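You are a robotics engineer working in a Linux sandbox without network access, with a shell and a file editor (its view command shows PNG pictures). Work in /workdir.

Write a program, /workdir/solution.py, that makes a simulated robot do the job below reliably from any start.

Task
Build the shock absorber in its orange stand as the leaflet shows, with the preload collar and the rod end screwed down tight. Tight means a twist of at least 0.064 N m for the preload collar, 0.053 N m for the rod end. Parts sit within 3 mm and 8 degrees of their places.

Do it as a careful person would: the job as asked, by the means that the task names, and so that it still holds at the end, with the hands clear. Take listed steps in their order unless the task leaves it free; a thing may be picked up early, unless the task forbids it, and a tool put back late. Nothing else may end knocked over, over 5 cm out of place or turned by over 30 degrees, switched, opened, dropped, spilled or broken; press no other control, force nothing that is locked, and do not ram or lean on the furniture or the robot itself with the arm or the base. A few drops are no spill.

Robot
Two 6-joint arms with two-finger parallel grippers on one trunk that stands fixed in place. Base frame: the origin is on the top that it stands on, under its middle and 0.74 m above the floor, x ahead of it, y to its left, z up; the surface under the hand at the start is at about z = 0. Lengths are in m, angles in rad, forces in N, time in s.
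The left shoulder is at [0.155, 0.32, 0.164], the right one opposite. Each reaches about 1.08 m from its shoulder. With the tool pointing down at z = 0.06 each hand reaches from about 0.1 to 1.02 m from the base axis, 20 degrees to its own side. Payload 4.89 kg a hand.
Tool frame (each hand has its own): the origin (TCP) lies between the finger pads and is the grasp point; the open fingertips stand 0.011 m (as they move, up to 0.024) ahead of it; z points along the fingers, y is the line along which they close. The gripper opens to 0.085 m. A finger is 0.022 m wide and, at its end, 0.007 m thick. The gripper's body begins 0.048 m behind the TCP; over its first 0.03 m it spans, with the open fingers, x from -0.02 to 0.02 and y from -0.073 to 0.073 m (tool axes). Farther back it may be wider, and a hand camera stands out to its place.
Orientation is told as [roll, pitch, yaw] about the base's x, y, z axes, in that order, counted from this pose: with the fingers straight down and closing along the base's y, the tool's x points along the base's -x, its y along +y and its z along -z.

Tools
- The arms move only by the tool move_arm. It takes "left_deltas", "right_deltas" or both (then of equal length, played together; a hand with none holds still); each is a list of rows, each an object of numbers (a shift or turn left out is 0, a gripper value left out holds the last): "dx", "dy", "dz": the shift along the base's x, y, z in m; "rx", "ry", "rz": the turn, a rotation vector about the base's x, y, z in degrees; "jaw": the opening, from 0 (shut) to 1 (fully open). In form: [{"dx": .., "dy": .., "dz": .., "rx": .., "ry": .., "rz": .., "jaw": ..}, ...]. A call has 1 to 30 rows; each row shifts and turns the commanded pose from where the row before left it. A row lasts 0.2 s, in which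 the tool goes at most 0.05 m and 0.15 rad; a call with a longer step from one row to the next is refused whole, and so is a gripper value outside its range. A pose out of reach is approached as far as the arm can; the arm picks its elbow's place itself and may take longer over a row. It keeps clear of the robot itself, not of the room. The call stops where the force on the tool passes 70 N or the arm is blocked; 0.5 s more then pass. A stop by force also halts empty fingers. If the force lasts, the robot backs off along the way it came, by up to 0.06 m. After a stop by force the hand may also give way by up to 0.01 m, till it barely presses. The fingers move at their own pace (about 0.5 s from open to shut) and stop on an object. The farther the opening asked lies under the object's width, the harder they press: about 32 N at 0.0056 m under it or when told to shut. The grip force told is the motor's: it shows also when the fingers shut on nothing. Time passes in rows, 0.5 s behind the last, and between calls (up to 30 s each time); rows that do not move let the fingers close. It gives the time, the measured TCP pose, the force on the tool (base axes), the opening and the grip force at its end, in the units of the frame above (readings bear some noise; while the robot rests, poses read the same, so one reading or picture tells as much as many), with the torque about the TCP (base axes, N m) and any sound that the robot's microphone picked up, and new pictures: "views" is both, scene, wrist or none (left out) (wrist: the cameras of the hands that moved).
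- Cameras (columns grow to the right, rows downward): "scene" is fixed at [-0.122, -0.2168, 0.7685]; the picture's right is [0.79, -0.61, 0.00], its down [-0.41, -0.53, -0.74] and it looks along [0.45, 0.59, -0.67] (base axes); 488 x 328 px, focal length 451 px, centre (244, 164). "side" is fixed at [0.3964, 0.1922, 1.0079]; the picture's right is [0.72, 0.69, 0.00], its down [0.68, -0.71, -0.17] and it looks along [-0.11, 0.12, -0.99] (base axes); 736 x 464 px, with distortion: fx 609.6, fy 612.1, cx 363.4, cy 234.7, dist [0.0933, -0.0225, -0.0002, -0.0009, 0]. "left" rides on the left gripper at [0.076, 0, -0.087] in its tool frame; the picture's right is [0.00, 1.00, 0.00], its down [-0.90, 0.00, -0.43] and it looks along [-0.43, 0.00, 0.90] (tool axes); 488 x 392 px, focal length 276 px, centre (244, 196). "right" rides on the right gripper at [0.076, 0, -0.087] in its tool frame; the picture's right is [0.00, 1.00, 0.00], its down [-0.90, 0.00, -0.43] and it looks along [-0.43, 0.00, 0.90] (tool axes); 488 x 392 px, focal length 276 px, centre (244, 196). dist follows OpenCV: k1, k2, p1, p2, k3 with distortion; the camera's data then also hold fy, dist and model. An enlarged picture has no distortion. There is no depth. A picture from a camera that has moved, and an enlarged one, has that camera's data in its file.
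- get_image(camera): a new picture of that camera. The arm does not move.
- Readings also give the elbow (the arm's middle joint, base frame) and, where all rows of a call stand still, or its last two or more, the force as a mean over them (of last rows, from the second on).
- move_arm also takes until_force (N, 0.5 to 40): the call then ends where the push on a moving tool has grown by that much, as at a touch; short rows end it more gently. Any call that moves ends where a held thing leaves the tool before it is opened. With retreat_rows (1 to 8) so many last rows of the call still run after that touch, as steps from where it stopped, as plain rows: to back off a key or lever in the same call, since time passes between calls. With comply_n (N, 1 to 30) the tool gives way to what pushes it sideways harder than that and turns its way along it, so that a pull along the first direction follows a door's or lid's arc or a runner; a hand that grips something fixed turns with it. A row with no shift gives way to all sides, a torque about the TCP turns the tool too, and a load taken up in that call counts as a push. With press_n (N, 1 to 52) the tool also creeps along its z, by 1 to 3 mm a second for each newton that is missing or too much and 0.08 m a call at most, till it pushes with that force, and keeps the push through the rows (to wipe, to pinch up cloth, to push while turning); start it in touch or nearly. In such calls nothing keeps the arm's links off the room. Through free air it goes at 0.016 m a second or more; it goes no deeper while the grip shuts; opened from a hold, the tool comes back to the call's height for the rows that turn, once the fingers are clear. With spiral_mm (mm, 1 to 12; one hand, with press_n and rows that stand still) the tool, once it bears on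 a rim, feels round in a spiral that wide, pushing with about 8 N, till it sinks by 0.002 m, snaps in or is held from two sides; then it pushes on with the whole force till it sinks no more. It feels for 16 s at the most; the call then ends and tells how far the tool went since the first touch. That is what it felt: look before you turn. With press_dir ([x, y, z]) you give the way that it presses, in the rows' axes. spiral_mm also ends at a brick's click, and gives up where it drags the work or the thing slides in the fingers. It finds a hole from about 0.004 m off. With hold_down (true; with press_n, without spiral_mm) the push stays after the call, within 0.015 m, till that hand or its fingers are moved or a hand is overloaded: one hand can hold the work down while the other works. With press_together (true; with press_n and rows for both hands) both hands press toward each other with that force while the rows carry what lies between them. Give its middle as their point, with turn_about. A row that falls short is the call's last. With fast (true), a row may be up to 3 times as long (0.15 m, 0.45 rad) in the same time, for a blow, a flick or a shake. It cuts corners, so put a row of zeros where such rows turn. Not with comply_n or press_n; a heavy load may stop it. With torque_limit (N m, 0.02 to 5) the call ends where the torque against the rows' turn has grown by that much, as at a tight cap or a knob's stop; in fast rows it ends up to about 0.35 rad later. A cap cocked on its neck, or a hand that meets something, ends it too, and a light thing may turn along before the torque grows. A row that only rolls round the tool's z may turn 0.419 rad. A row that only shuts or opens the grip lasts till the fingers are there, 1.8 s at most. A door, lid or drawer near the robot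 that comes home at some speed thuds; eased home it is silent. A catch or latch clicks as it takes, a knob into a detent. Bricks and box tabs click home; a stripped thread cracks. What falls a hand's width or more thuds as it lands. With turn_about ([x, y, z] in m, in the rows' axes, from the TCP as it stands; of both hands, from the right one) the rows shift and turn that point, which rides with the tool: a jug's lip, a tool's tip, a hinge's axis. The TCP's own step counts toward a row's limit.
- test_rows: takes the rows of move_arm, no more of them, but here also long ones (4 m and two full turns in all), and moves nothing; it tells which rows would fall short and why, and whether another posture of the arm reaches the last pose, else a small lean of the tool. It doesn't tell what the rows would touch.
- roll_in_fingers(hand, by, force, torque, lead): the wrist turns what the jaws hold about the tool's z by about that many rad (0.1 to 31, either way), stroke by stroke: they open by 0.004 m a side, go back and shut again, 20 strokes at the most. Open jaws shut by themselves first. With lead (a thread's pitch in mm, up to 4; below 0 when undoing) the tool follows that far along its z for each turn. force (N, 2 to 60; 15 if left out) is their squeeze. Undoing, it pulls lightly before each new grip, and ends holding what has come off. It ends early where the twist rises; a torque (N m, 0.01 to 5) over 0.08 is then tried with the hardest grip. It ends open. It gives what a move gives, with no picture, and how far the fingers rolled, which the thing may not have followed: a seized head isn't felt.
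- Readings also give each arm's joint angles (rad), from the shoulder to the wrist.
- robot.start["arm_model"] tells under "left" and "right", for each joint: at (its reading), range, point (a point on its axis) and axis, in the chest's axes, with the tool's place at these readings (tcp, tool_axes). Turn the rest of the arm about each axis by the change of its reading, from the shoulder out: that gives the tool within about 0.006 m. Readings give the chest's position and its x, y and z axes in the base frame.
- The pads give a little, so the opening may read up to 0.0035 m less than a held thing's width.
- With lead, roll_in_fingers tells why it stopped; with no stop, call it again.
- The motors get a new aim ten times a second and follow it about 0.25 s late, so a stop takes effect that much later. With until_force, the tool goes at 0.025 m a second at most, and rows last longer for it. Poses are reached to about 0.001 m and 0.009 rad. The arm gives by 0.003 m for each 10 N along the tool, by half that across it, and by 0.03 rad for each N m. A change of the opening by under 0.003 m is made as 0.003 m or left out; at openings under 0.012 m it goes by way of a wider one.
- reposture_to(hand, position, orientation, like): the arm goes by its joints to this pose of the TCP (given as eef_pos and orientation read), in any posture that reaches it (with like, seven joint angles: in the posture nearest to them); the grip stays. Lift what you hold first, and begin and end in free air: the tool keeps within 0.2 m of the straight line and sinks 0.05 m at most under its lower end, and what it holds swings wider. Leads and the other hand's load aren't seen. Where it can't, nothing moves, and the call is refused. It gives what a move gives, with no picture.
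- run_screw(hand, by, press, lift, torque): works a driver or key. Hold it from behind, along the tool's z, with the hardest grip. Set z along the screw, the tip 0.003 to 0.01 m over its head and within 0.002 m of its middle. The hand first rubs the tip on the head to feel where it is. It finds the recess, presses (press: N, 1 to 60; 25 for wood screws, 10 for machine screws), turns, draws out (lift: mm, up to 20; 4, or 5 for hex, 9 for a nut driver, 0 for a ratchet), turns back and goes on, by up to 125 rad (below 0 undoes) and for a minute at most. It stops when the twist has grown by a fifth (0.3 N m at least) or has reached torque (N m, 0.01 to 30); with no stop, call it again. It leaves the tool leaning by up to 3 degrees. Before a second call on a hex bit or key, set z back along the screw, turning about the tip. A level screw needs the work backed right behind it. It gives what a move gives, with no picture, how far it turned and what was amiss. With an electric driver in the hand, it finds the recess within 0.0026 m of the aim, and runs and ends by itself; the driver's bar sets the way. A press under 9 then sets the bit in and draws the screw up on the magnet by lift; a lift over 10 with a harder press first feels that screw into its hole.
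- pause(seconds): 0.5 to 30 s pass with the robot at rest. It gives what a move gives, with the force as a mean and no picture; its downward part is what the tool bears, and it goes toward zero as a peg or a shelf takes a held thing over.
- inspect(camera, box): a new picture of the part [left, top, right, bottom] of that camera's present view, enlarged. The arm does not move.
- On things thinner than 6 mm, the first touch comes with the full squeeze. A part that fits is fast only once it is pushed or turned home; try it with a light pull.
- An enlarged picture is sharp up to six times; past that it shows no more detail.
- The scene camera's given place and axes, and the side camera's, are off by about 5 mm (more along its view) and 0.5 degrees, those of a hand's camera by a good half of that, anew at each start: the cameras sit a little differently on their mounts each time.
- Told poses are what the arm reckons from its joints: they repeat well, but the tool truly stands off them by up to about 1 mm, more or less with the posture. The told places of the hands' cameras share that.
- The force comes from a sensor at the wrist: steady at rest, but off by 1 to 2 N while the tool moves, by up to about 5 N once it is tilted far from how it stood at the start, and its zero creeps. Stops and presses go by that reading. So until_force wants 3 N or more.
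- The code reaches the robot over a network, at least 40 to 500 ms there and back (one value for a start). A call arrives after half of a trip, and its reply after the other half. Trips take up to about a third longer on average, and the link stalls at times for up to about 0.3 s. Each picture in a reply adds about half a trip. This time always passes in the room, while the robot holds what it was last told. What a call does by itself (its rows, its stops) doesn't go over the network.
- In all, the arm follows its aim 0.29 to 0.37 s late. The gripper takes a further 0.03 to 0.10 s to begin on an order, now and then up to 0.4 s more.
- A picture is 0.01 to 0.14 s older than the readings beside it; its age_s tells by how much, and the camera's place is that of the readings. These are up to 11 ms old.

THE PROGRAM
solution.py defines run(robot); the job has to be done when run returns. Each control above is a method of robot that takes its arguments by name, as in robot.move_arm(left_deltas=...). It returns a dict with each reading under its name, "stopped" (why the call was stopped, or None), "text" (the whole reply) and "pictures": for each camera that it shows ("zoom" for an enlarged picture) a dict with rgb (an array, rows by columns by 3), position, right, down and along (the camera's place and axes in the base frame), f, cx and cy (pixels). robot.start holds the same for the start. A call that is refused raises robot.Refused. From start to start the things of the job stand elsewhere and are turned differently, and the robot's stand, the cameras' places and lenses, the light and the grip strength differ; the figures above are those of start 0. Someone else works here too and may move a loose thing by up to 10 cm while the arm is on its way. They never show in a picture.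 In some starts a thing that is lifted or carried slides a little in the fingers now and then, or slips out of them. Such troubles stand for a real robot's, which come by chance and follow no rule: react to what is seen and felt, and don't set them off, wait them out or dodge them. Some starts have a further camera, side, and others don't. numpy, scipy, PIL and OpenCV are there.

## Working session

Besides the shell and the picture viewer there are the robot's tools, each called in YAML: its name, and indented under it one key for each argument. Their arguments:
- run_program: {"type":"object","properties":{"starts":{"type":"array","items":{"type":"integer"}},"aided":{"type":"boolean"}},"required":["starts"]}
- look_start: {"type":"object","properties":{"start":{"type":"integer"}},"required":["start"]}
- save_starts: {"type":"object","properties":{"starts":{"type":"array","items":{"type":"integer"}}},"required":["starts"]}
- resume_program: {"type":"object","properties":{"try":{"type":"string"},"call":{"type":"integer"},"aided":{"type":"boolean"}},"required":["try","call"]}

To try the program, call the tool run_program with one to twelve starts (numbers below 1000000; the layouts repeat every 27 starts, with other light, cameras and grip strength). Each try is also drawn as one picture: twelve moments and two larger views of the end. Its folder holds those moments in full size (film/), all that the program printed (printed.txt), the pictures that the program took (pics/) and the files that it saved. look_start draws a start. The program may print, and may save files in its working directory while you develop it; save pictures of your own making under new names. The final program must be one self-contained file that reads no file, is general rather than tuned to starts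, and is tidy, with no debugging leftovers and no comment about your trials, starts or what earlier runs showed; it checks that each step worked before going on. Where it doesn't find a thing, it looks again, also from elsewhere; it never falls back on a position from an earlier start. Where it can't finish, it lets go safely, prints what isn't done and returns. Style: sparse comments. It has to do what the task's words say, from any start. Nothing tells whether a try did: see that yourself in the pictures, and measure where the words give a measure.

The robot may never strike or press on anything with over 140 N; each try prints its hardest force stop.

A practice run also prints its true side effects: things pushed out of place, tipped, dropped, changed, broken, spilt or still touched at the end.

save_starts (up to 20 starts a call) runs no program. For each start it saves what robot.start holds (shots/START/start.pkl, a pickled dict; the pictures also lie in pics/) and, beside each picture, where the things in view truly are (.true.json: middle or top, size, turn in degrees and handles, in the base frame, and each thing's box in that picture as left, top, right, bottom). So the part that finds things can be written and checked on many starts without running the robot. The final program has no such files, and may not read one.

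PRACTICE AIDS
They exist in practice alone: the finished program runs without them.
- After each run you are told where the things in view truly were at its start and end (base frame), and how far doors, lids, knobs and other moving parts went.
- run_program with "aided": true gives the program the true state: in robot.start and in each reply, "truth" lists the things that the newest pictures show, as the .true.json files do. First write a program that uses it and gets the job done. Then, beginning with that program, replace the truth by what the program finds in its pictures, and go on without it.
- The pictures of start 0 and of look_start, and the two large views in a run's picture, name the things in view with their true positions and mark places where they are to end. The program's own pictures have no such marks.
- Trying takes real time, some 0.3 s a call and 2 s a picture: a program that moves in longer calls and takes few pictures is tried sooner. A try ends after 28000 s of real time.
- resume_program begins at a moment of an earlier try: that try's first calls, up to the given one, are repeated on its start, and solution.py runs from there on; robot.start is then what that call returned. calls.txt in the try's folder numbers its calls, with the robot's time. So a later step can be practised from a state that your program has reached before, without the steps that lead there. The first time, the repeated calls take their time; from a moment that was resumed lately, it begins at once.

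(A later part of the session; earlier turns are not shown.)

```bash
cd /workdir; sed -n 370,740p dev/job.py
```

```text
                raise Trouble('the fingers came down on something')
            arm.line(arm.p + 0.0005 * UP)
        held = part.in_tool(arm.p, arm.R)
        arm.grip(part.shape.jaw)
        log('grip', arm.width, arm.squeeze, arm.p - p)
        if not arm.grips(part.shape.width, 0.009 if loosely else 0.0045):
            raise Trouble('the fingers did not close on it')
        arm.held = held.moved(np.array([0, -held.middle[1], 0]))

    def pick(self, part, grasp):
        """Takes the part up, from right over it."""
        arm, shape, heading = grasp.arm, part.shape, grasp.heading
        edges = Edges(arm.look(part.middle, 0.03 + shape.height), shape.colour)
        seen = match(edges, [part], 0.01)
        log('hover', seen, edges.picture)
        coils = lies(part) and shape in (SHORT_SPRING, LONG_SPRING)
        if seen.match < (0.2 if coils else 0.35):
            raise Trouble('it is no longer where it was seen')
        if lies(part):
            heading += wrap(bearing(seen.axis) - bearing(part.axis))
        p, R = grasp_pose(seen, heading, grasp.tilt, grasp.offset)
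        arm.line(p + HOVER * UP, R)
        self.take(arm, seen, p, R, loosely=grasp.end is not None)
        arm.line(arm.aim_p + HOVER * UP)
        self.tried = []

    def release(self, arm):
        shape, arm.held = arm.held.shape, None
        arm.grip(self.opening(arm, shape))

    def set_down(self, arm, tilt):
        """Puts the held part on an open place from which the job can go on with it."""
        table, shape, balls = self.table, arm.held.shape, hand_balls(arm.width)
        space = self.space(arm, table.obstacles(arm.p), self.opening(arm, shape))
        places = [table.stand.p + r * level(a) for r in (0.11, 0.15, 0.19, 0.23) for a in HEADINGS[::2]]
        places = [at for at in places if min(s(at) for s in space.solids + space.robot_solids) > 0.05 < apart(at, arm.p)]
        margins = np.where(np.arange(len(balls)) < FINGERTIP_BALLS, 0.001, 0.006)
        for at in sorted(places, key=lambda at: apart(at, arm.p)):
            for heading in sorted(HEADINGS[::2], key=lambda h: level(h + np.pi / 2) @ arm.R[:, 1]):
                R = tool_axes(heading, tilt)
                part = arm.held.on_tool(np.zeros(3), R)
                p = at - part.middle
                p[2] = -min(part.foot(), (balls[:, :3] @ R[2] - balls[:, 3] - margins).min())
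                if space.room_along([(p + z * UP, R) for z in (0, 0.03, HOVER)], close=True) <= 0:
                    continue
                if not any(self.useful_grasps(resting(shape, at, unit(part.axis * ([1, 1, 0] if lies(part) else UP))))):
                    if lies(part):
                        continue
                    break
                if self.go(arm, [(p + HOVER * UP, R)], dip=HOVER):
                    log('set down', at, np.degrees([heading, tilt]), part.axis, p[2] + part.foot())
                    arm.line(p + 0.014 * UP)
                    arm.lower(0.014)
                    self.release(arm)
                    table.spots[shape] = [(1.0, at)]
                    arm.line(arm.aim_p + HOVER * UP, step=0.01)
                    return
        raise Trouble('there is no open place to set it down')

    def fetch(self, shape):
        """Picks the part up for the stack, or else moves or turns it to make that possible; True if it is held."""
        part, flat = self.find(shape)
        for low in (True, False):
            for grasp in chain(self.useful_grasps(part, low) if flat else (), self.shifting_grasps(part, low)):
                p, R = grasp_pose(part, grasp.heading, grasp.tilt, grasp.offset)
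                jaw = self.opening(grasp.arm, shape)
                if self.untried(part, grasp) and self.go(grasp.arm, [(p + HOVER * UP, R)], jaw, dip=HOVER):
                    log('grasp', grasp.arm.side, low, np.degrees(grasp[1:3]), grasp.offset, grasp.end and np.degrees(grasp.end))
                    self.pick(part, grasp)
                    if grasp.end is not None:
                        self.set_down(grasp.arm, grasp.end)
                    return grasp.end is None
        self.tried = []
        raise Trouble('the fingers cannot get round it')

    # on the stack

    def measure_held(self, least=0.0):
        """Sees where the part now sits in the fingers, heeding only a shift of at least so much."""
        arm, shape = self.worker, self.worker.held.shape
        if not arm.grips(shape.width):
            raise Trouble('the fingers no longer hold it square')
        part = arm.held.on_tool(arm.p, arm.R)
        edges = Edges(arm.look(part.middle, 0.045), shape.colour)
        shifts, spins = np.split(np.kron(np.eye(2), edges.picture.axes.T), 2)
        if shape is ROD_END:
            seen = match(edges, [part], 0.009, np.array([shifts[0], FREE[2]]))
            seen = part.moved((seen.p - part.p) * UP) if seen.match > WEAK_MATCH else part
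        else:
            seen = match(edges, [part], 0.008, np.vstack([shifts, spins[:2 * (shape is BUMP_STOP)]]))
        log('held', seen, edges.picture, part)
        if seen.match > WEAK_MATCH and np.linalg.norm(seen.p - part.p) >= least:
            arm.held = seen.in_tool(arm.p, arm.R)

    def upright_pose(self, point, heading):
        """The tool pose that holds the part upright with its foot at a point."""
        held = self.worker.held
        R = tool_axes(heading, np.arctan2(held.axis[0], -held.axis[2]))
        R = turn(np.cross(R @ held.axis, UP)) @ R
        return point - R @ held.p, R

    def foot_height(self):
        return self.worker.held.on_tool(self.worker.p, self.worker.R).p[2]

    def lower_on(self, nudge, heading, lowest):
        """Lowers the held part over the rod; True if it touched before its foot got that low."""
        arm = self.worker
        arm.settle(*self.upright_pose(self.rod + nudge + 0.006 * UP, heading))
        touched = arm.lower(self.rod[2] + 0.006 - lowest)
        log('lowered', touched, nudge, self.foot_height(), arm.held.shape.seat)
        return touched

    def lift_off(self):
        arm = self.worker
        arm.rise_to(arm.aim_p[2] + self.rod[2] + 0.006 - self.foot_height(), 0.006)

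    def slip_on(self):
        """Lowers a ring over the rod until it rests on the stack, or is far enough on to slide home."""
        arm, shape, heading = self.worker, self.worker.held.shape, self.heading
        home = self.rod[2] - 0.006 if shape in (BUMP_STOP, SEAT) else shape.seat + 0.007
        self.travel(arm, self.upright_pose(self.rod + 0.03 * UP, heading))
        for nudge in [0 * UP] * 2 + [0.0009 * level(heading + a) for a in rad([0, 180, 90, 270])]:
            arm.line(*self.upright_pose(self.rod + 0.012 * UP, heading), still=2)
            self.measure_held()
            if self.lower_on(nudge, heading, shape.seat - 0.01) and self.foot_height() < home:
                self.release(arm)
                arm.rise_to(0.165)
                return
            self.lift_off()
        raise Trouble('it would not go over the rod')

    def rod_end_heading(self):
        """A heading for setting the rod end down, such that its eye comes parallel as it comes tight."""
        arm = self.worker
        space = self.space(arm, [], load=arm.held)
        for turns, half in product(sorted(np.arange(0.25, 0.6, 0.02), key=lambda t: abs(t - 0.42)), (0, np.pi)):
            heading = self.eye_heading + 2 * np.pi * turns + half
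            p, R = self.upright_pose(self.rod + 0.03 * UP, heading)
            poses = [(p, R), (p - 0.035 * UP, R), (p - 0.03 * UP - 0.05 * R[:, 2], R)]
            if space.room_along(poses) > 0 and self.go(arm, [(p, R)], dip=0.035):
                log('rod end heading', turns, np.degrees(heading))
                return heading
        raise Trouble('there is no room to set it on the rod')

    def start_rod_end(self):
        """Feels for the rod's tip with the rod end's rim, then tries place after place until it sinks onto the thread."""
        arm, self.bore = self.worker, self.rod_end_heading()
        along, aside = level(self.bore), level(self.bore + np.pi / 2)
        grid = [(2 * i + j % 2, 1.6 * j) for i in range(-4, 4) for j in (0, 1, -1)]
        grid.sort(key=lambda at: np.hypot(at[0] / 2.5, at[1] / 0.9))
        arm.line(*self.upright_pose(self.rod + 0.008 * UP, self.bore), still=2)
        self.measure_held()
        rim = None
        for x, y in [(0, 4)] + grid[:17]:
            touched = self.lower_on((x * along + y * aside) / 1000, self.bore, ROD_END.seat - 0.004)
            self.measure_held(0.0012)
            if rim is None and touched:
                rim = np.clip(self.foot_height(), self.rod[2] - 0.0003, self.rod[2] + 0.002)
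            log('foot', self.foot_height(), rim)
            if touched and self.foot_height() < rim - 0.0016:
                self.release(arm)
                arm.line(arm.aim_p - 0.05 * arm.aim_R[:, 2])
                return
            self.lift_off()
        raise Trouble('it would not go over the rod')

    def on_stack(self, shape):
        """The part's pose on the rod as seen from aside, or None if it is not there."""
        arm, table, top = self.worker, self.table, self.table.stack_top
        table.stack_top = max(top, shape.seat + shape.height + 0.001)
        at = np.r_[self.rod[:2], max(shape.seat, 0.08) + shape.height / 2]
        poses = view_poses(arm.side, at, 0.22, [55], HEADINGS[::3])
        poses = [(p, R) for p, R in poses if shape is not ROD_END or abs((p + R @ CAMERA_AT - at) @ level(self.bore)) > 0.1]
        if not self.go(arm, poses, MAX_JAW):
            raise Trouble('the stack cannot be seen')
        body = [post(self.rod, 0.009, 0.081), post(self.rod, 0.006, 0.09)]
        edges = Edges(arm.look(at, 0.06 if shape is ROD_END else 0.11), shape.colour, body)
        freedom = np.array([np.r_[unit(np.cross(edges.picture.axes[:, 2], UP)), 0, 0, 0], FREE[2], FREE[5]])
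        lowest = shape.seat - (0.005 if shape in (COLLAR, ROD_END) else 0.001)
        yaws = self.bore + rad(np.arange(0, 180, 15)) if shape is ROD_END else [0]
        guesses = [Pose(shape, np.r_[self.rod[:2], z], turn(yaw * UP))
                   for z in np.arange(lowest, 0.137, 0.002) for yaw in yaws]
        enough = 0.36 if shape.colour in ('white', 'black') else 0.25
        seen = match(edges, guesses, 0.002, freedom, 8)
        log('stack', seen, edges.picture, seen.p[2] - shape.seat)
        if seen.match < enough and shape is not ROD_END:
            askew = [pose.moved(0 * UP, 0.35 * level(a)) for pose in guesses[2::3] for a in HEADINGS[::4]]
            seen = match(edges, askew, 0.008, np.vstack([freedom, FREE[3:5]]), 8)
            seen.match -= 0.05
            log('askew', seen, edges.picture)
        if seen.match < enough or seen.p[2] < lowest - 0.003:
            table.stack_top = top
            return None
        return seen

    def take_off(self, part):
        """Takes a part that hangs too high or askew off the rod, and back to the table."""
        arm, shape = self.worker, part.shape
        part = Pose(shape, np.r_[self.rod[:2], part.middle[2] - shape.height / 2])
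        self.travel(arm, self.over_rod(self.heading, 0.17), shape.width + 0.018)
        self.take(arm, part, *grasp_pose(part, self.heading, TILT), loosely=True)
        self.recover()

    def tighten_collar(self):
        """Screws the collar down in swings of the tilted hand, until the twist stops two of them right at their start."""
        arm = self.worker

        def pose(heading):
            return self.over_rod(heading, COLLAR.seat + 0.001 - 0.001 * min(self.turns, 4))

        def swing(start, stop):
            return [pose(h) for h in np.linspace(start, stop, int(abs(stop - start) / 0.13) + 2)[1:]]

        self.plan_swing()
        for half in self.swing * np.array([0.5, 0.4, 0.3, 0.2]):
            first, last = self.heading + half, self.heading - half
            if self.go(arm, [self.over_rod(first)], 0.04) and arm.can_follow([pose(first)] + swing(first, last)):
                break
        else:
            raise Trouble('there is no room to turn it')
        if arm.line(*pose(first), step=0.01, until_force=8):
            raise Trouble('the fingers came down on something')
        stops = 0
        while self.turns < 6:
            arm.grip(COLLAR.width - 0.008)
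            if not arm.grips(COLLAR.width):
                raise Trouble('the fingers did not close on it')
            stopped = arm.play(swing(first, last), torque_limit=0.22)
            turned = wrap(first - bearing(arm.R[:, 0]) - half) + half
            self.turns += turned / 2 / np.pi
            log('collar', round(self.turns, 2), stopped, np.degrees(turned).round(), arm.squeeze)
            arm.grip(0.04)
            stops = stops + 1 if stopped and turned < rad(35) else 0
            if stops >= (2 if self.turns > 3.7 else 5):
                arm.rise_to(0.165)
                return
            arm.play(swing(first - turned, first))
        self.turns = 4.0
        raise Trouble('it did not come tight')

    def tighten_rod_end(self):
        """Turns the rod end by the flats of its eye, stopping only where the eye is parallel to the lower one."""
        arm = self.worker

        def pose(heading, lift=0.0):
            return fingers_at(np.r_[self.rod[:2], 0.15 + lift - 0.0007 * min(self.turns, 6.5)], heading, 0, 0.007)

        def swing(start, stop, step):
            arm.play([pose(h) for h in np.linspace(start, stop, int(abs(stop - start) / step) + 2)[1:]])

        space = self.space(arm, [], 0.022)
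        ends = self.eye_heading + rad([90, -90]) - rad(2)  # the body turns by that much in its stand
        end = max(ends, key=lambda e: space.room_along([pose(e + a) for a in np.linspace(0, np.pi, 13)]))
        start = end + (self.bore + np.pi / 2 - end) % np.pi
        self.travel(arm, pose(start, 0.04), 0.022)
        arm.settle(*pose(start, 0.014))
        if arm.lower(0.014):
            raise Trouble('the fingers came down on it')
        while self.turns < 7.2:
            arm.grip(0)
            if not 0.004 < arm.width < 0.009:
                raise Trouble('the fingers did not close on its eye')
            self.turns += (start - end) / 2 / np.pi
            swing(start, end, 0.3 if self.turns < 5.9 else 0.12)
            twist = arm.moment[2]
            arm.grip(0.022)
            twist, self.bore = twist - arm.moment[2], self.eye_heading
            log('rod end', round(self.turns, 2), round(twist, 3))
            if twist > 0.08 and self.turns > 5:
                arm.line(*pose(end, 0.05))
                return
            start = end + np.pi
            swing(end, start, 0.4)
        self.turns = 6.0
        raise Trouble('it did not come tight')

    # the steps

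    def recover(self):
        """Gets the hand clear; what it still holds goes back on the table."""
        arm = self.active
        if arm.held and not arm.grips(arm.width):
            arm.held = None
        if not arm.held:
            arm.grip(min(max(arm.jaw, arm.width + 0.012), MAX_JAW))
        arm.rise_to(0.2 if apart(arm.p, self.rod) < 0.05 else 0.1, 0.01)
        if arm.held:
            part = arm.held.on_tool(arm.p, arm.R)
            tilt = np.arctan2(arm.R[2, 0], -arm.R[2, 2])
            self.set_down(arm, rad(53) if part.shape is ROD_END and not lies(part) else tilt)

    def prepare(self):
        self.table.stand = self.find_stand()
        self.worker = self.arms['left' if self.table.stand.p[1] < 0 else 'right']
        self.rod = np.r_[self.table.stand.p[:2], ROD_TIP.seat]
        self.map_table()
        self.plan_swing()
        self.calibrate()
        self.eye_heading = self.bore = bearing(self.table.stand.R[:, 0])
        return True

    def advance(self, shape):
        """Takes the next step with a part; True once it sits on the stack and, if it has a thread, is tight."""
        threaded = shape in (COLLAR, ROD_END)
        part = self.on_stack(shape) if self.carried else None
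        if part is None:
            self.carried = False
            if self.fetch(shape):
                self.carried, self.turns = True, 0.0
                self.start_rod_end() if shape is ROD_END else self.slip_on()
            return False
        if shape is not ROD_END and (part.p[2] > shape.seat + (0.005 if threaded else 0.0028) or part.axis[2] < 0.98):
            self.take_off(part)
            return False
        if threaded:
            self.tighten_collar() if shape is COLLAR else self.tighten_rod_end()
            part = self.on_stack(shape)
            if part is None or part.p[2] > shape.seat - 0.0015:
                raise Trouble('it has not gone down its thread')
        del self.table.spots[shape]
        self.carried = False
        return True

    def persist(self, name, step, tries):
        """Repeats a step until it is done, getting the hand clear after each mishap."""
        upset, losses = False, 0
        for _ in range(tries):
            try:
                if upset:
                    self.recover()
                upset = False
                if step():
                    return
            except Trouble as trouble:
                print(f'{name}: {trouble}')
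                log('TROUBLE', trouble)
                upset, losses = True, losses + isinstance(trouble, Lost)
                self.carried |= isinstance(trouble, Lost)
                if losses > 1:
                    break
        raise Trouble(f'gave up on the {name}')

    def build(self):
        self.persist('stand', self.prepare, 3)
        for shape in PARTS:
            self.persist(shape.name, lambda: self.advance(shape), 24)

    def stand_back(self):
        arm = self.active
        try:
            self.recover()
        except Trouble:
            if arm.held:
                arm.lower(arm.p[2])
                self.release(arm)
                arm.rise_to(0.2)
        self.park(arm)


def run(robot):
    builder = Builder(robot)
    try:
        builder.build()
        print('The shock absorber is built.')
    except Trouble as trouble:
        print(f'Not done, {trouble}. Still to fit: {", ".join(shape.name for shape in builder.table.spots)}.')
    try:
        builder.stand_back()
    except Trouble as trouble:
        print(f'The arm stays where it is: {trouble}')
```

```bash
cd /workdir; grep -n -A14 "rod end heading" runs/037_start3/log.txt | cut -c1-220 | head -60; echo ....; tail -30 runs/037_start3/log.txt | cut -c1-200; echo; grep -B3 -m6 ORACLE runs/037_start6/log.txt | cut -c1-330; tail -20 runs/037_start6/log.txt | cut -c1-260
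```

```text
107:340   563 rod end heading 0.41000000000000014 147.47313756693907
108-342   564 held <rod end [300.3 269.4 156.8] ax [-0. -0.  1.] m 0.64 err [ 0.3 -0.6  0.8] tilt 1>  <rod end [300.3 269.4 156.4] ax [-0. -0.  1.] m 0.64 err [ 0.3 -0.6  0.4] tilt 1>
109-345   569 lowered True [-0.0022 -0.0034  0.    ] 0.1356683334419515 0.1318
110-346   569 held <rod end [298.4 265.4 149. ] ax [-0. -0.  1.] m 0.64 err [ 0.4 -0.6 -0. ] tilt 0>  <rod end [298.4 265.4 149.3] ax [-0. -0.  1.] m 0.64 err [ 0.4 -0.6  0.3] tilt 0>
111-346   569 foot 0.1356683334419515 0.1356683334419515
112-350   574 lowered True [-0.  0.  0.] 0.13212848347902675 0.1318
113-351   574 held <rod end [300.2 269.9 145.5] ax [-0. -0.  1.] m 0.64 err [ 0.2 -0.1  0.5] tilt 0>  <rod end [300.2 269.9 145.8] ax [-0. -0.  1.] m 0.64 err [ 0.2 -0.1  0.8] tilt 0>
114-351   574 foot 0.13212848347902675 0.1356683334419515
115-357   589 STOP stopped in row 1 (right hand): the force on the tool passed its limit at 563 N (the readings are from after the stop); the commanded pose is now the m
116-357   589 TROUBLE the right arm was stopped: stopped in row 1 (right hand): the force on the tool passed its limit at 563 N (the readings are from after the stop); the commanded pose is now the measured one
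117-358   591 STOP stopped in row 1 (left hand): the arm was blocked (arm near the other arm); the commanded pose is now the measured one
118-358   591 TROUBLE the right arm was stopped: stopped in row 1 (left hand): the arm was blocked (arm near the other arm); the commanded pose is now the measured one
119-359   592 STOP stopped in row 1 (right hand): the force on the tool passed its limit at 70 N (the readings are from after the stop); the commanded pose is now the me
120-359   592 TROUBLE the right arm was stopped: stopped in row 1 (right hand): the force on the tool passed its limit at 70 N (the readings are from after the stop); the commanded pose is now the measured one
121-361   594 TROUBLE the right arm was stopped: out of reach
....
363   598 TROUBLE the right arm was stopped: stopped in row 6 (right hand): the force on the tool passed its limit at 216 N (the readings are from after the stop); the commanded pose is now the measur
365   601 STOP stopped in row 2 (left hand): the arm was blocked (arm near the other arm); the commanded pose is now the measured one
365   601 TROUBLE the right arm was stopped: stopped in row 2 (left hand): the arm was blocked (arm near the other arm); the commanded pose is now the measured one
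368   604 ORACLE right hand would fall short: row 1, 2, 3 (row 1: the arm would meet the robot's body; short by 0.005 m and 0.017 rad; no clear posture reaches the last pose from here; it does with th
371   610 stack <rod end [300.6 269.5 146.1] ax [0. 0. 1.] m 0.72 err [ 0.6 -0.5  1.1] tilt 0>  0.0006589995103747914
379   623 TROUBLE move_arm was refused: row 1 steps farther than a row can; nothing moved
385   630 stack <rod end [300.9 269.5 145.9] ax [0. 0. 1.] m 0.64 err [ 0.9 -0.5  0.9] tilt 0>  0.0004548533021225265
393   642 TROUBLE move_arm was refused: row 1 steps farther than a row can; nothing moved
399   649 stack <rod end [301.  269.5 146.1] ax [0. 0. 1.] m 0.65 err [ 1.  -0.5  1.1] tilt 0>  0.0006933755349680659
407   660 TROUBLE move_arm was refused: row 1 steps farther than a row can; nothing moved
413   668 stack <rod end [300.7 269.5 145.9] ax [0. 0. 1.] m 0.66 err [ 0.7 -0.5  0.9] tilt 0>  0.0004522170489886512
421   679 TROUBLE move_arm was refused: row 1 steps farther than a row can; nothing moved
427   686 stack <rod end [300.8 269.5 146. ] ax [0. 0. 1.] m 0.65 err [ 0.8 -0.5  1. ] tilt 0>  0.0005830310472018652
436   701 rod end 2.08 -0.01
440   709 rod end 2.58 0.01
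444   716 rod end 3.08 0.01
448   724 rod end 3.58 0.0
452   731 rod end 4.08 0.01
456   739 rod end 4.58 0.0
460   746 rod end 5.08 0.02
464   754 rod end 5.58 0.0
468   765 rod end 6.08 0.01
472   776 rod end 6.58 0.0
476   787 rod end 7.08 0.0
480   797 rod end 7.58 0.03
481   800 TROUBLE it did not come tight
487   808 stack <rod end [300.5 269.1 142. ] ax [0. 0. 1.] m 0.72 err [ 0.5 -0.9  1. ] tilt 0>  -0.0034374921141425707
497   828 rod end 6.01 0.03
501   839 rod end 6.51 0.18
506   845 stack <rod end [300.6 268.9 141.1] ax [0. 0. 1.] m 0.73 err [ 0.6 -1.1  0.1] tilt 0>  -0.004300517012569338

313   541 peer <rod end [171.5 243.7   4.8] ax [-0.04  1.   -0.08] m 0.09 err [ -13.5 -144.3   -0.2] tilt 95> True 
317   545 identify rod end [0.69] [0.76]
317   545 peer <rod end [184.8 388.3   4.8] ax [ 0.55 -0.83 -0.08] m 0.69 err [-0.2  0.3 -0.2] tilt 95> True 
318   545 ORACLE right hand would fall short: row 24, 25, 26, 27, 28, 29 (row 24: the arm would meet the robot's body; short by 0.008 m and 0.0 rad; no clear posture reaches the last pose from here)
319   545 ORACLE right hand would fall short: row 25, 26, 27, 28, 29 (row 25: the arm would meet the robot's body; short by 0.011 m and 0.0 rad; no clear posture reaches the last pose from here)
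320   545 ORACLE right hand would fall short: row 13, 14, 15 (row 13: the arm would meet the robot's body; short by 0.013 m and 0.0 rad; no clear posture reaches the last pose from here)
320   545 TROUBLE the fingers cannot get round it
325   550 identify rod end [0.64] [0.71]
325   550 peer <rod end [184.8 388.3   4.8] ax [ 0.55 -0.83 -0.08] m 0.64 err [-0.2  0.3 -0.2] tilt 95> True 
326   550 ORACLE right hand would fall short: row 17, 18, 19 (row 17: the arm would meet the robot's body; short by 0.019 m and 0.0 rad; no clear posture reaches the last pose from here)
327   550 ORACLE right hand would fall short: row 25, 26, 27, 28, 29 (row 25: the arm would meet the robot's body; short by 0.011 m and 0.0 rad; no clear posture reaches the last pose from here)
328   550 ORACLE right hand would fall short: row 16, 17, 18 (row 16: the arm would meet the robot's body; short by 0.013 m and 0.0 rad; no clear posture reaches the last pose from here)
480   642 ORACLE right hand would fall short: row 25, 26, 27, 28, 29 (row 25: the arm would meet the robot's body; short by 0.011 m and 0.0 rad; no clear posture reaches the last pose from here)
480   642 TROUBLE the fingers cannot get round it
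485   647 identify rod end [0.65] [0.72]
485   647 peer <rod end [184.7 388.2   4.8] ax [ 0.55 -0.83 -0.08] m 0.65 err [-0.3  0.2 -0.2] tilt 95> True 
486   647 ORACLE right hand would fall short: row 15, 16, 17 (row 15: the arm would meet the robot's body; short by 0.019 m and 0.0 rad; no clear posture reaches the last pose from here)
487   647 ORACLE right hand would fall short: row 25, 26, 27, 28, 29 (row 25: the arm would meet the robot's body; short by 0.011 m and 0.0 rad; no clear posture reaches the last pose from here)
488   647 ORACLE right hand would fall short: row 25, 26, 27, 28, 29 (row 25: the arm would meet the robot's body; short by 0.011 m and 0.0 rad; no clear posture reaches the last pose from here)
488   647 TROUBLE the fingers cannot get round it
493   652 identify rod end [0.65] [0.72]
493   652 peer <rod end [184.8 388.1   4.8] ax [ 0.55 -0.83 -0.08] m 0.65 err [-0.2  0.1 -0.2] tilt 95> True 
494   652 ORACLE right hand would fall short: row 14, 15, 16 (row 14: the arm would meet the robot's body; short by 0.019 m and 0.0 rad; no clear posture reaches the last pose from here)
495   652 ORACLE right hand would fall short: row 25, 26, 27, 28, 29 (row 25: the arm would meet the robot's body; short by 0.011 m and 0.0 rad; no clear posture reaches the last pose from here)
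496   652 ORACLE right hand would fall short: row 13, 14, 15 (row 13: the arm would meet the robot's body; short by 0.013 m and 0.0 rad; no clear posture reaches the last pose from here)
496   652 TROUBLE the fingers cannot get round it
501   657 identify rod end [0.66] [0.73]
501   657 peer <rod end [184.7 388.2   4.8] ax [ 0.55 -0.83 -0.08] m 0.66 err [-0.3  0.2 -0.2] tilt 95> True 
502   657 ORACLE right hand would fall short: row 16, 17, 18 (row 16: the arm would meet the robot's body; short by 0.019 m and 0.0 rad; no clear posture reaches the last pose from here)
503   657 ORACLE right hand would fall short: row 25, 26, 27, 28, 29 (row 25: the arm would meet the robot's body; short by 0.011 m and 0.0 rad; no clear posture reaches the last pose from here)
504   657 ORACLE right hand would fall short: row 15, 16, 17 (row 15: the arm would meet the robot's body; short by 0.013 m and 0.0 rad; no clear posture reaches the last pose from here)
504   657 TROUBLE the fingers cannot get round it
```

```bash
cd /workdir; cat off.py off2.py lay.py rs.py; sed -n 1,110p dev/shape.py
```

```text
from t5 import *
from lay import layout
class FR:
    def __init__(s,n): s.start=pickle.load(open(f'shots/{n}/start.pkl','rb'))
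def builder(n,done=0,parked=True):
    b=Builder(FR(n)); th=layout(n); T=b.table
    S=np.array(th['shock body']['centre'])*[1,1,0] if 'shock body' in th else np.array(th['peg stand']['centre'])*[1,1,0]+[-.06,.19,0]
    T.stand=Pose(STAND,S); b.rod=np.r_[S[:2],.135]; b.worker=b.arms['left' if S[1]<0 else 'right']; b.active=b.worker
    L=th.get('leaflet',dict(centre=S+[.31,.1,0],yaw=-90)); a=rad(L['yaw']); c=np.array(L['centre'])*[1,1,0]-.0965*level(a+np.pi/2)
    T.fixed=[easel(c-.215*level(a),c+.215*level(a)),barrier(S[0]+.39,3)]+[block(S+[1.15,y,0],0,1,1,.27) for y in(-1.45,1.45)]
    at=S+[.06,-.19,0]; T.patches=[(block(at,0,.022,.022,.02),at,.02)]
    for s in PARTS[:done]: T.stack_top=max(T.stack_top,s.seat+s.height+.001); del T.spots[s]
    for s in PARTS[done:]:
        if s.name not in th: continue
        at=np.array(th[s.name]['centre'])*[1,1,0]; T.spots[s]=[(1,at)]
        if s.colour not in('white','black'):
            top=.047 if s is LONG_SPRING else .02; T.patches.append((block(at,0,s.width/2+.001,s.width/2+.001,top),at,top))
    if parked:
        o=b.other(b.worker); o.q=Q_PARK.copy()
    return b,th
if __name__=='__main__':
  for n in (5,17,9,20,0,8,13,24):
    for i,s in enumerate(PARTS[:-1]):
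        b,th=builder(n,i)
        if s.name not in th: continue
        part=resting(s,np.array(th[s.name]['centre']),UP)
        if b.fitting_grasp(part): continue
        print(n,s.name,part.middle,b.rod)
        for arm in b.arms.values():
            for t in (56,44,38.6,25,12,0,-12,-25,-36,-44):
                g={round(np.degrees(x[0])) for x in b.grasps(arm,part,[rad(t)])}
                if g: print('   ',arm.side,t,sorted(g))
from off import *
import time
for n in range(27):
    for i,s in enumerate(PARTS[:-1]):
        b,th=builder(n,i)
        if s.name not in th: continue
        part=resting(s,np.array(th[s.name]['centre']),UP); t=time.time()
        if len(list(b.useful_grasps(part)))>=3: continue
        G=list(islice(chain(b.useful_grasps(part),b.shifting_grasps(part,True)),200))
        print(n,s.name,part.middle[:2]-b.rod[:2],len(G),[(g.arm.side[0],round(np.degrees(g.heading)),round(np.degrees(g.tilt)),g.offset) for g in G[:5]],'%.0fs'%(time.time()-t))
import json,glob,os,numpy as np,cv2
def layout(s):
    th={}
    for s2 in (s,s+27,s+54):
        for f in glob.glob(f'shots/{s2}/pics/*.true.json'):
            for t in json.load(open(f))['things']:
                n=t['name']
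                if n=='leaflet' and abs(t['yaw']+90)<.1 and t['centre'][0] in(0.619,0.569) and t['centre'][1]<-0.3: n='leaflet2'
                th[n]=t
    return th
COL={'short spring':(0,220,220),'long spring':(255,80,0),'preload collar':(0,0,255),'spring coupler':(255,255,255),'bump stop':(0,200,0),'spring seat':(0,0,0),'rod end':(255,0,255)}
if __name__=='__main__':
    S=400; W,H=int(1.2*S),int(.72*S)
    M=np.full((H*7,W*4,3),120,np.uint8)
    for s in range(27):
        th=layout(s); im=np.full((H,W,3),120,np.uint8)
        P=lambda x,y:(int((0.65-y)*S),int((0.66-x)*S))
        def box(c,sx,sy,yaw,col):
            a=np.radians(yaw);u=np.array([np.cos(a),np.sin(a)]);v=np.array([-u[1],u[0]])
            cv2.polylines(im,[np.array([P(*(np.array(c[:2])+i*sx/2*u+j*sy/2*v)) for i,j in((1,1),(1,-1),(-1,-1),(-1,1))])],True,col,1)
        for y in(.42,-.42): cv2.circle(im,P(.06,y),int(.075*S),(200,200,200),1)
        cv2.circle(im,P(0,0),int(.05*S),(50,50,50),1)
        for n,t in th.items():
            if n in COL: cv2.circle(im,P(*t['centre'][:2]),int(t['size'][0]/2*S)+1,COL[n],-1)
            elif n=='shock body': box(t['centre'],.062,.076,0,(0,128,255))
            else: box(t['centre'],t['size'][0],t['size'][1],t['yaw'],(0,128,255) if 'peg' in n else (220,220,220))
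        if 'rod end' in th:
            t=th['rod end'];a=np.radians(t['yaw']);c=np.array(t['centre'][:2])
        cv2.putText(im,str(s),(5,20),0,.7,(255,255,255),2); cv2.rectangle(im,(0,0),(W,H),(0,0,0),1)
        M[(s//4)*H:(s//4+1)*H,(s%4)*W:(s%4+1)*W]=im
    cv2.imwrite('m.png',M)
import sys,glob,re
for r in sorted(glob.glob('/workdir/runs/'+sys.argv[1]+'*/log.txt')):
    L=open(r).read().splitlines(); f=lambda t:[l for l in L if re.match(r'\s*\d+\s+\d+ '+t,l)]
    num=lambda l,i:l.split()[i]
    print(r.split('/')[-2],'oracle',len(f('ORACLE')),'nopath',len(f('NOPATH')),'setdown',len(f('set down')),'thud',len(f('SOUND')),'askew',len(f('askew')),'lowered',len(f('lowered')),
      'foot',' '.join('%.1f'%(1000*float(num(l,3))) for l in f('foot')),'| stack',' '.join(re.search(r' m (\S+)',l).group(1)[1:]+'/%.1f'%(1000*float(l.split()[-1])) for l in f('stack')),'| collar',f('collar')[-1].split()[3] if f('collar') else None,'twist',f('rod end \d')[-1].split()[4:] if f('rod end \d') else None)


# ---------------------------------------------------------------- shapes

def rings(*profile):
    """Points of the circles (radius, height) round the z axis; in mm, returned in m."""
    a = np.linspace(0, 2 * np.pi, 48, endpoint=False)
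    return np.vstack([np.column_stack([r * np.cos(a), r * np.sin(a), z + 0 * a]) for r, z in profile]) / 1000


def across(points):
    """Rings laid on their side to make the rod end's eye, with its bore along y."""
    return points[:, [0, 2, 1]] + 0.0213 * UP


class Shape:
    """Convex pieces that give the silhouette, the two rims of a bore, and other rims seen from above or below.

    seat is the height of its foot on the stack, hold the place on its axis for the fingers, jaw the opening to ask for.
    """

    def __init__(self, name, colour, pieces, bore=(), above=(), below=(), seat=0.0, hold=0.009, jaw=0.0,
                 either_way=False):
        self.name, self.colour, self.pieces, self.bore = name, colour, pieces, bore
        self.rims = [(rings(c), UP) for c in above] + [(rings(c), -UP) for c in below]
        self.seat, self.hold, self.jaw, self.either_way = seat, hold, jaw, either_way
        self.points = np.vstack(pieces)
        self.height, self.width = self.points[:, 2].max(), 2 * pieces[0][:, 0].max()


def bore(radius, low, high):
    return [rings((radius, low)), rings((radius, high))]


def spring(name, colour, length, **rest):
    return Shape(name, colour, [rings((12.3, 0), (13.3, 1), (13.3, length - 1), (12.3, length))],
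                 bore(11.3, 1, length - 1), either_way=True, **rest)


COLLAR = Shape('preload collar', 'red', [rings((14.8, 0), (14.8, 8.5)), rings((11.4, 8.5), (11.4, 12.5))],
               bore(10.3, 0, 12.5), [(14.6, 8.5)], [(14.6, 0)], seat=0.0442)
SHORT_SPRING = spring('short spring', 'yellow', 18, seat=0.049, hold=0.011)
COUPLER = Shape('spring coupler', 'white', [rings((14.2, 3.6), (14.2, 9.4)), rings((11, 0), (11, 13))],
                bore(10.5, 0, 13), [(14.2, 9.4)], [(14.2, 3.6)], seat=0.0635, either_way=True)
BUMP_STOP = Shape('bump stop', 'green', [rings((6.5, 0), (6.5, 8.5), (5, 13))],
                  bore(2.2, 0, 12.7), [(5, 13)], [(6.5, 0)], seat=0.092, hold=0.008, jaw=0.0085)
LONG_SPRING = spring('long spring', 'blue', 46, seat=0.073, hold=0.026)
SEAT = Shape('spring seat', 'black', [rings((14.2, 3), (14.2, 8.2), (3, 12)), rings((11.3, 0), (11.3, 3))],
             bore(2.2, 0, 12), [(14.2, 8.2)], [(11.3, 0), (14.2, 3)], seat=0.1155)
ROD_END = Shape('rod end', 'black',
                [rings((5, 0), (5, 10.4)), rings((4.4, 10.4), (4.4, 18)), across(rings((6, -3.3), (6, 3.3)))],
                [across(rim) for rim in bore(3, -3.4, 3.4)], seat=0.1318, hold=0.0085)
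PARTS = [COLLAR, SHORT_SPRING, COUPLER, BUMP_STOP, LONG_SPRING, SEAT, ROD_END]
PLATE_TOP = 0.006
STAND = Shape('stand', 'orange', [np.vstack([rings((5, 0), (5, 6)) + [x, y, 0] for x in (-0.025, 0.025)
                                             for y in (-0.037, 0.037)])])
CAP = Shape('cap', 'red', [rings((7.5, 0), (7.5, 6.7))], above=[(7.5, 6.7)], seat=0.085)
ROD_TIP = Shape('rod', 'white', [rings((2, -1.5), (2, -0.5))], seat=0.135)


class Loop:
    """The convex outline of some points in a picture, as evenly spread points with their normals."""

    def __init__(self, picture, P):
        hull = cv2.convexHull(picture.project(P).astype(np.float32), returnPoints=False)[:, 0]
        P = P[np.r_[hull, hull[0]]]
        corners = picture.project(P)
        sides = np.diff(corners, axis=0)
        self.sides = unit(sides[:, ::-1] * [1, -1] + 1e-9)
        self.offsets = (self.sides * corners[:-1]).sum(1)
        way = np.r_[0, np.cumsum(np.linalg.norm(sides, axis=1))]
        at = np.linspace(0, way[-1], int(way[-1] / picture.scale(P[0]) / 0.0012) + 12, endpoint=False)
        self.points = np.column_stack([np.interp(at, way, c) for c in P.T])
        self.pixels, self.normals = picture.project(self.points), self.sides[np.searchsorted(way, at, 'right') - 1]
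        self.shown = np.ones(len(at), bool)

    def covers(self, other):
        return (other.pixels @ self.sides.T - self.offsets).max(1) < 0


class Pose:
    """Where a shape's origin is and how it is turned."""

    def __init__(self, shape, p, R=np.eye(3), match=0.0):
        self.shape, self.p, self.R, self.match = shape, np.array(p, float), R, match
        self.axis = R[:, 2]
        self.middle = self.p + self.axis * shape.height / 2

    def place(self, points):
        return self.p + points @ self.R.T

    def moved(self, shift, spin=np.zeros(3)):
        """Shifted, and turned about its middle."""
        return Pose(self.shape, self.middle + shift + turn(spin) @ (self.p - self.middle), turn(spin) @ self.R, self.match)

    def on_tool(self, p, R):
        """This pose, given in the tool's frame, with the tool at p, R."""
        return Pose(self.shape, p + R @ self.p, R @ self.R, self.match)

    def in_tool(self, p, R):
        return self.on_tool(-R.T @ p, R.T)

    def foot(self):
        return self.place(self.shape.points)[:, 2].min()

    def lean(self, heading):
        """The angle from upright to the axis, toward the heading."""
        return np.arctan2(self.axis @ level(heading), self.axis[2])

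    def outline(self, picture):
```

```bash
cd /workdir; ls runs/037_start3; sed -n 372,382p runs/037_start3/calls.txt | cut -c1-400; sed -n 428,440p runs/037_start3/calls.txt | cut -c1-300; ls runs/037_start6/film | head -20
```

```text
calls.txt
data.pkl
film
film.png
log.txt
pics
printed.txt
solution.py
372 610.8 s test_rows
373 612.1 s move_arm
374 617.1 s move_arm
375 618.6 s move_arm
376 619.7 s move_arm
377 622.0 s move_arm
378 623.2 s move_arm
379 624.4 s move_arm
380 625.7 s move_arm
381 625.9 s test_rows
382 629.0 s move_arm
428 694.0 s move_arm
429 696.4 s move_arm
430 697.5 s move_arm
431 700.0 s move_arm
432 701.2 s move_arm
433 703.6 s move_arm
434 704.7 s move_arm
435 707.7 s move_arm
436 708.8 s move_arm
437 711.1 s move_arm
438 712.2 s move_arm
439 715.2 s move_arm
440 716.3 s move_arm
00_0s.png
01_24s.png
02_63s.png
03_88s.png
04_113s.png
05_147s.png
06_209s.png
07_267s.png
08_332s.png
09_416s.png
10_576s.png
11_666s.png
```

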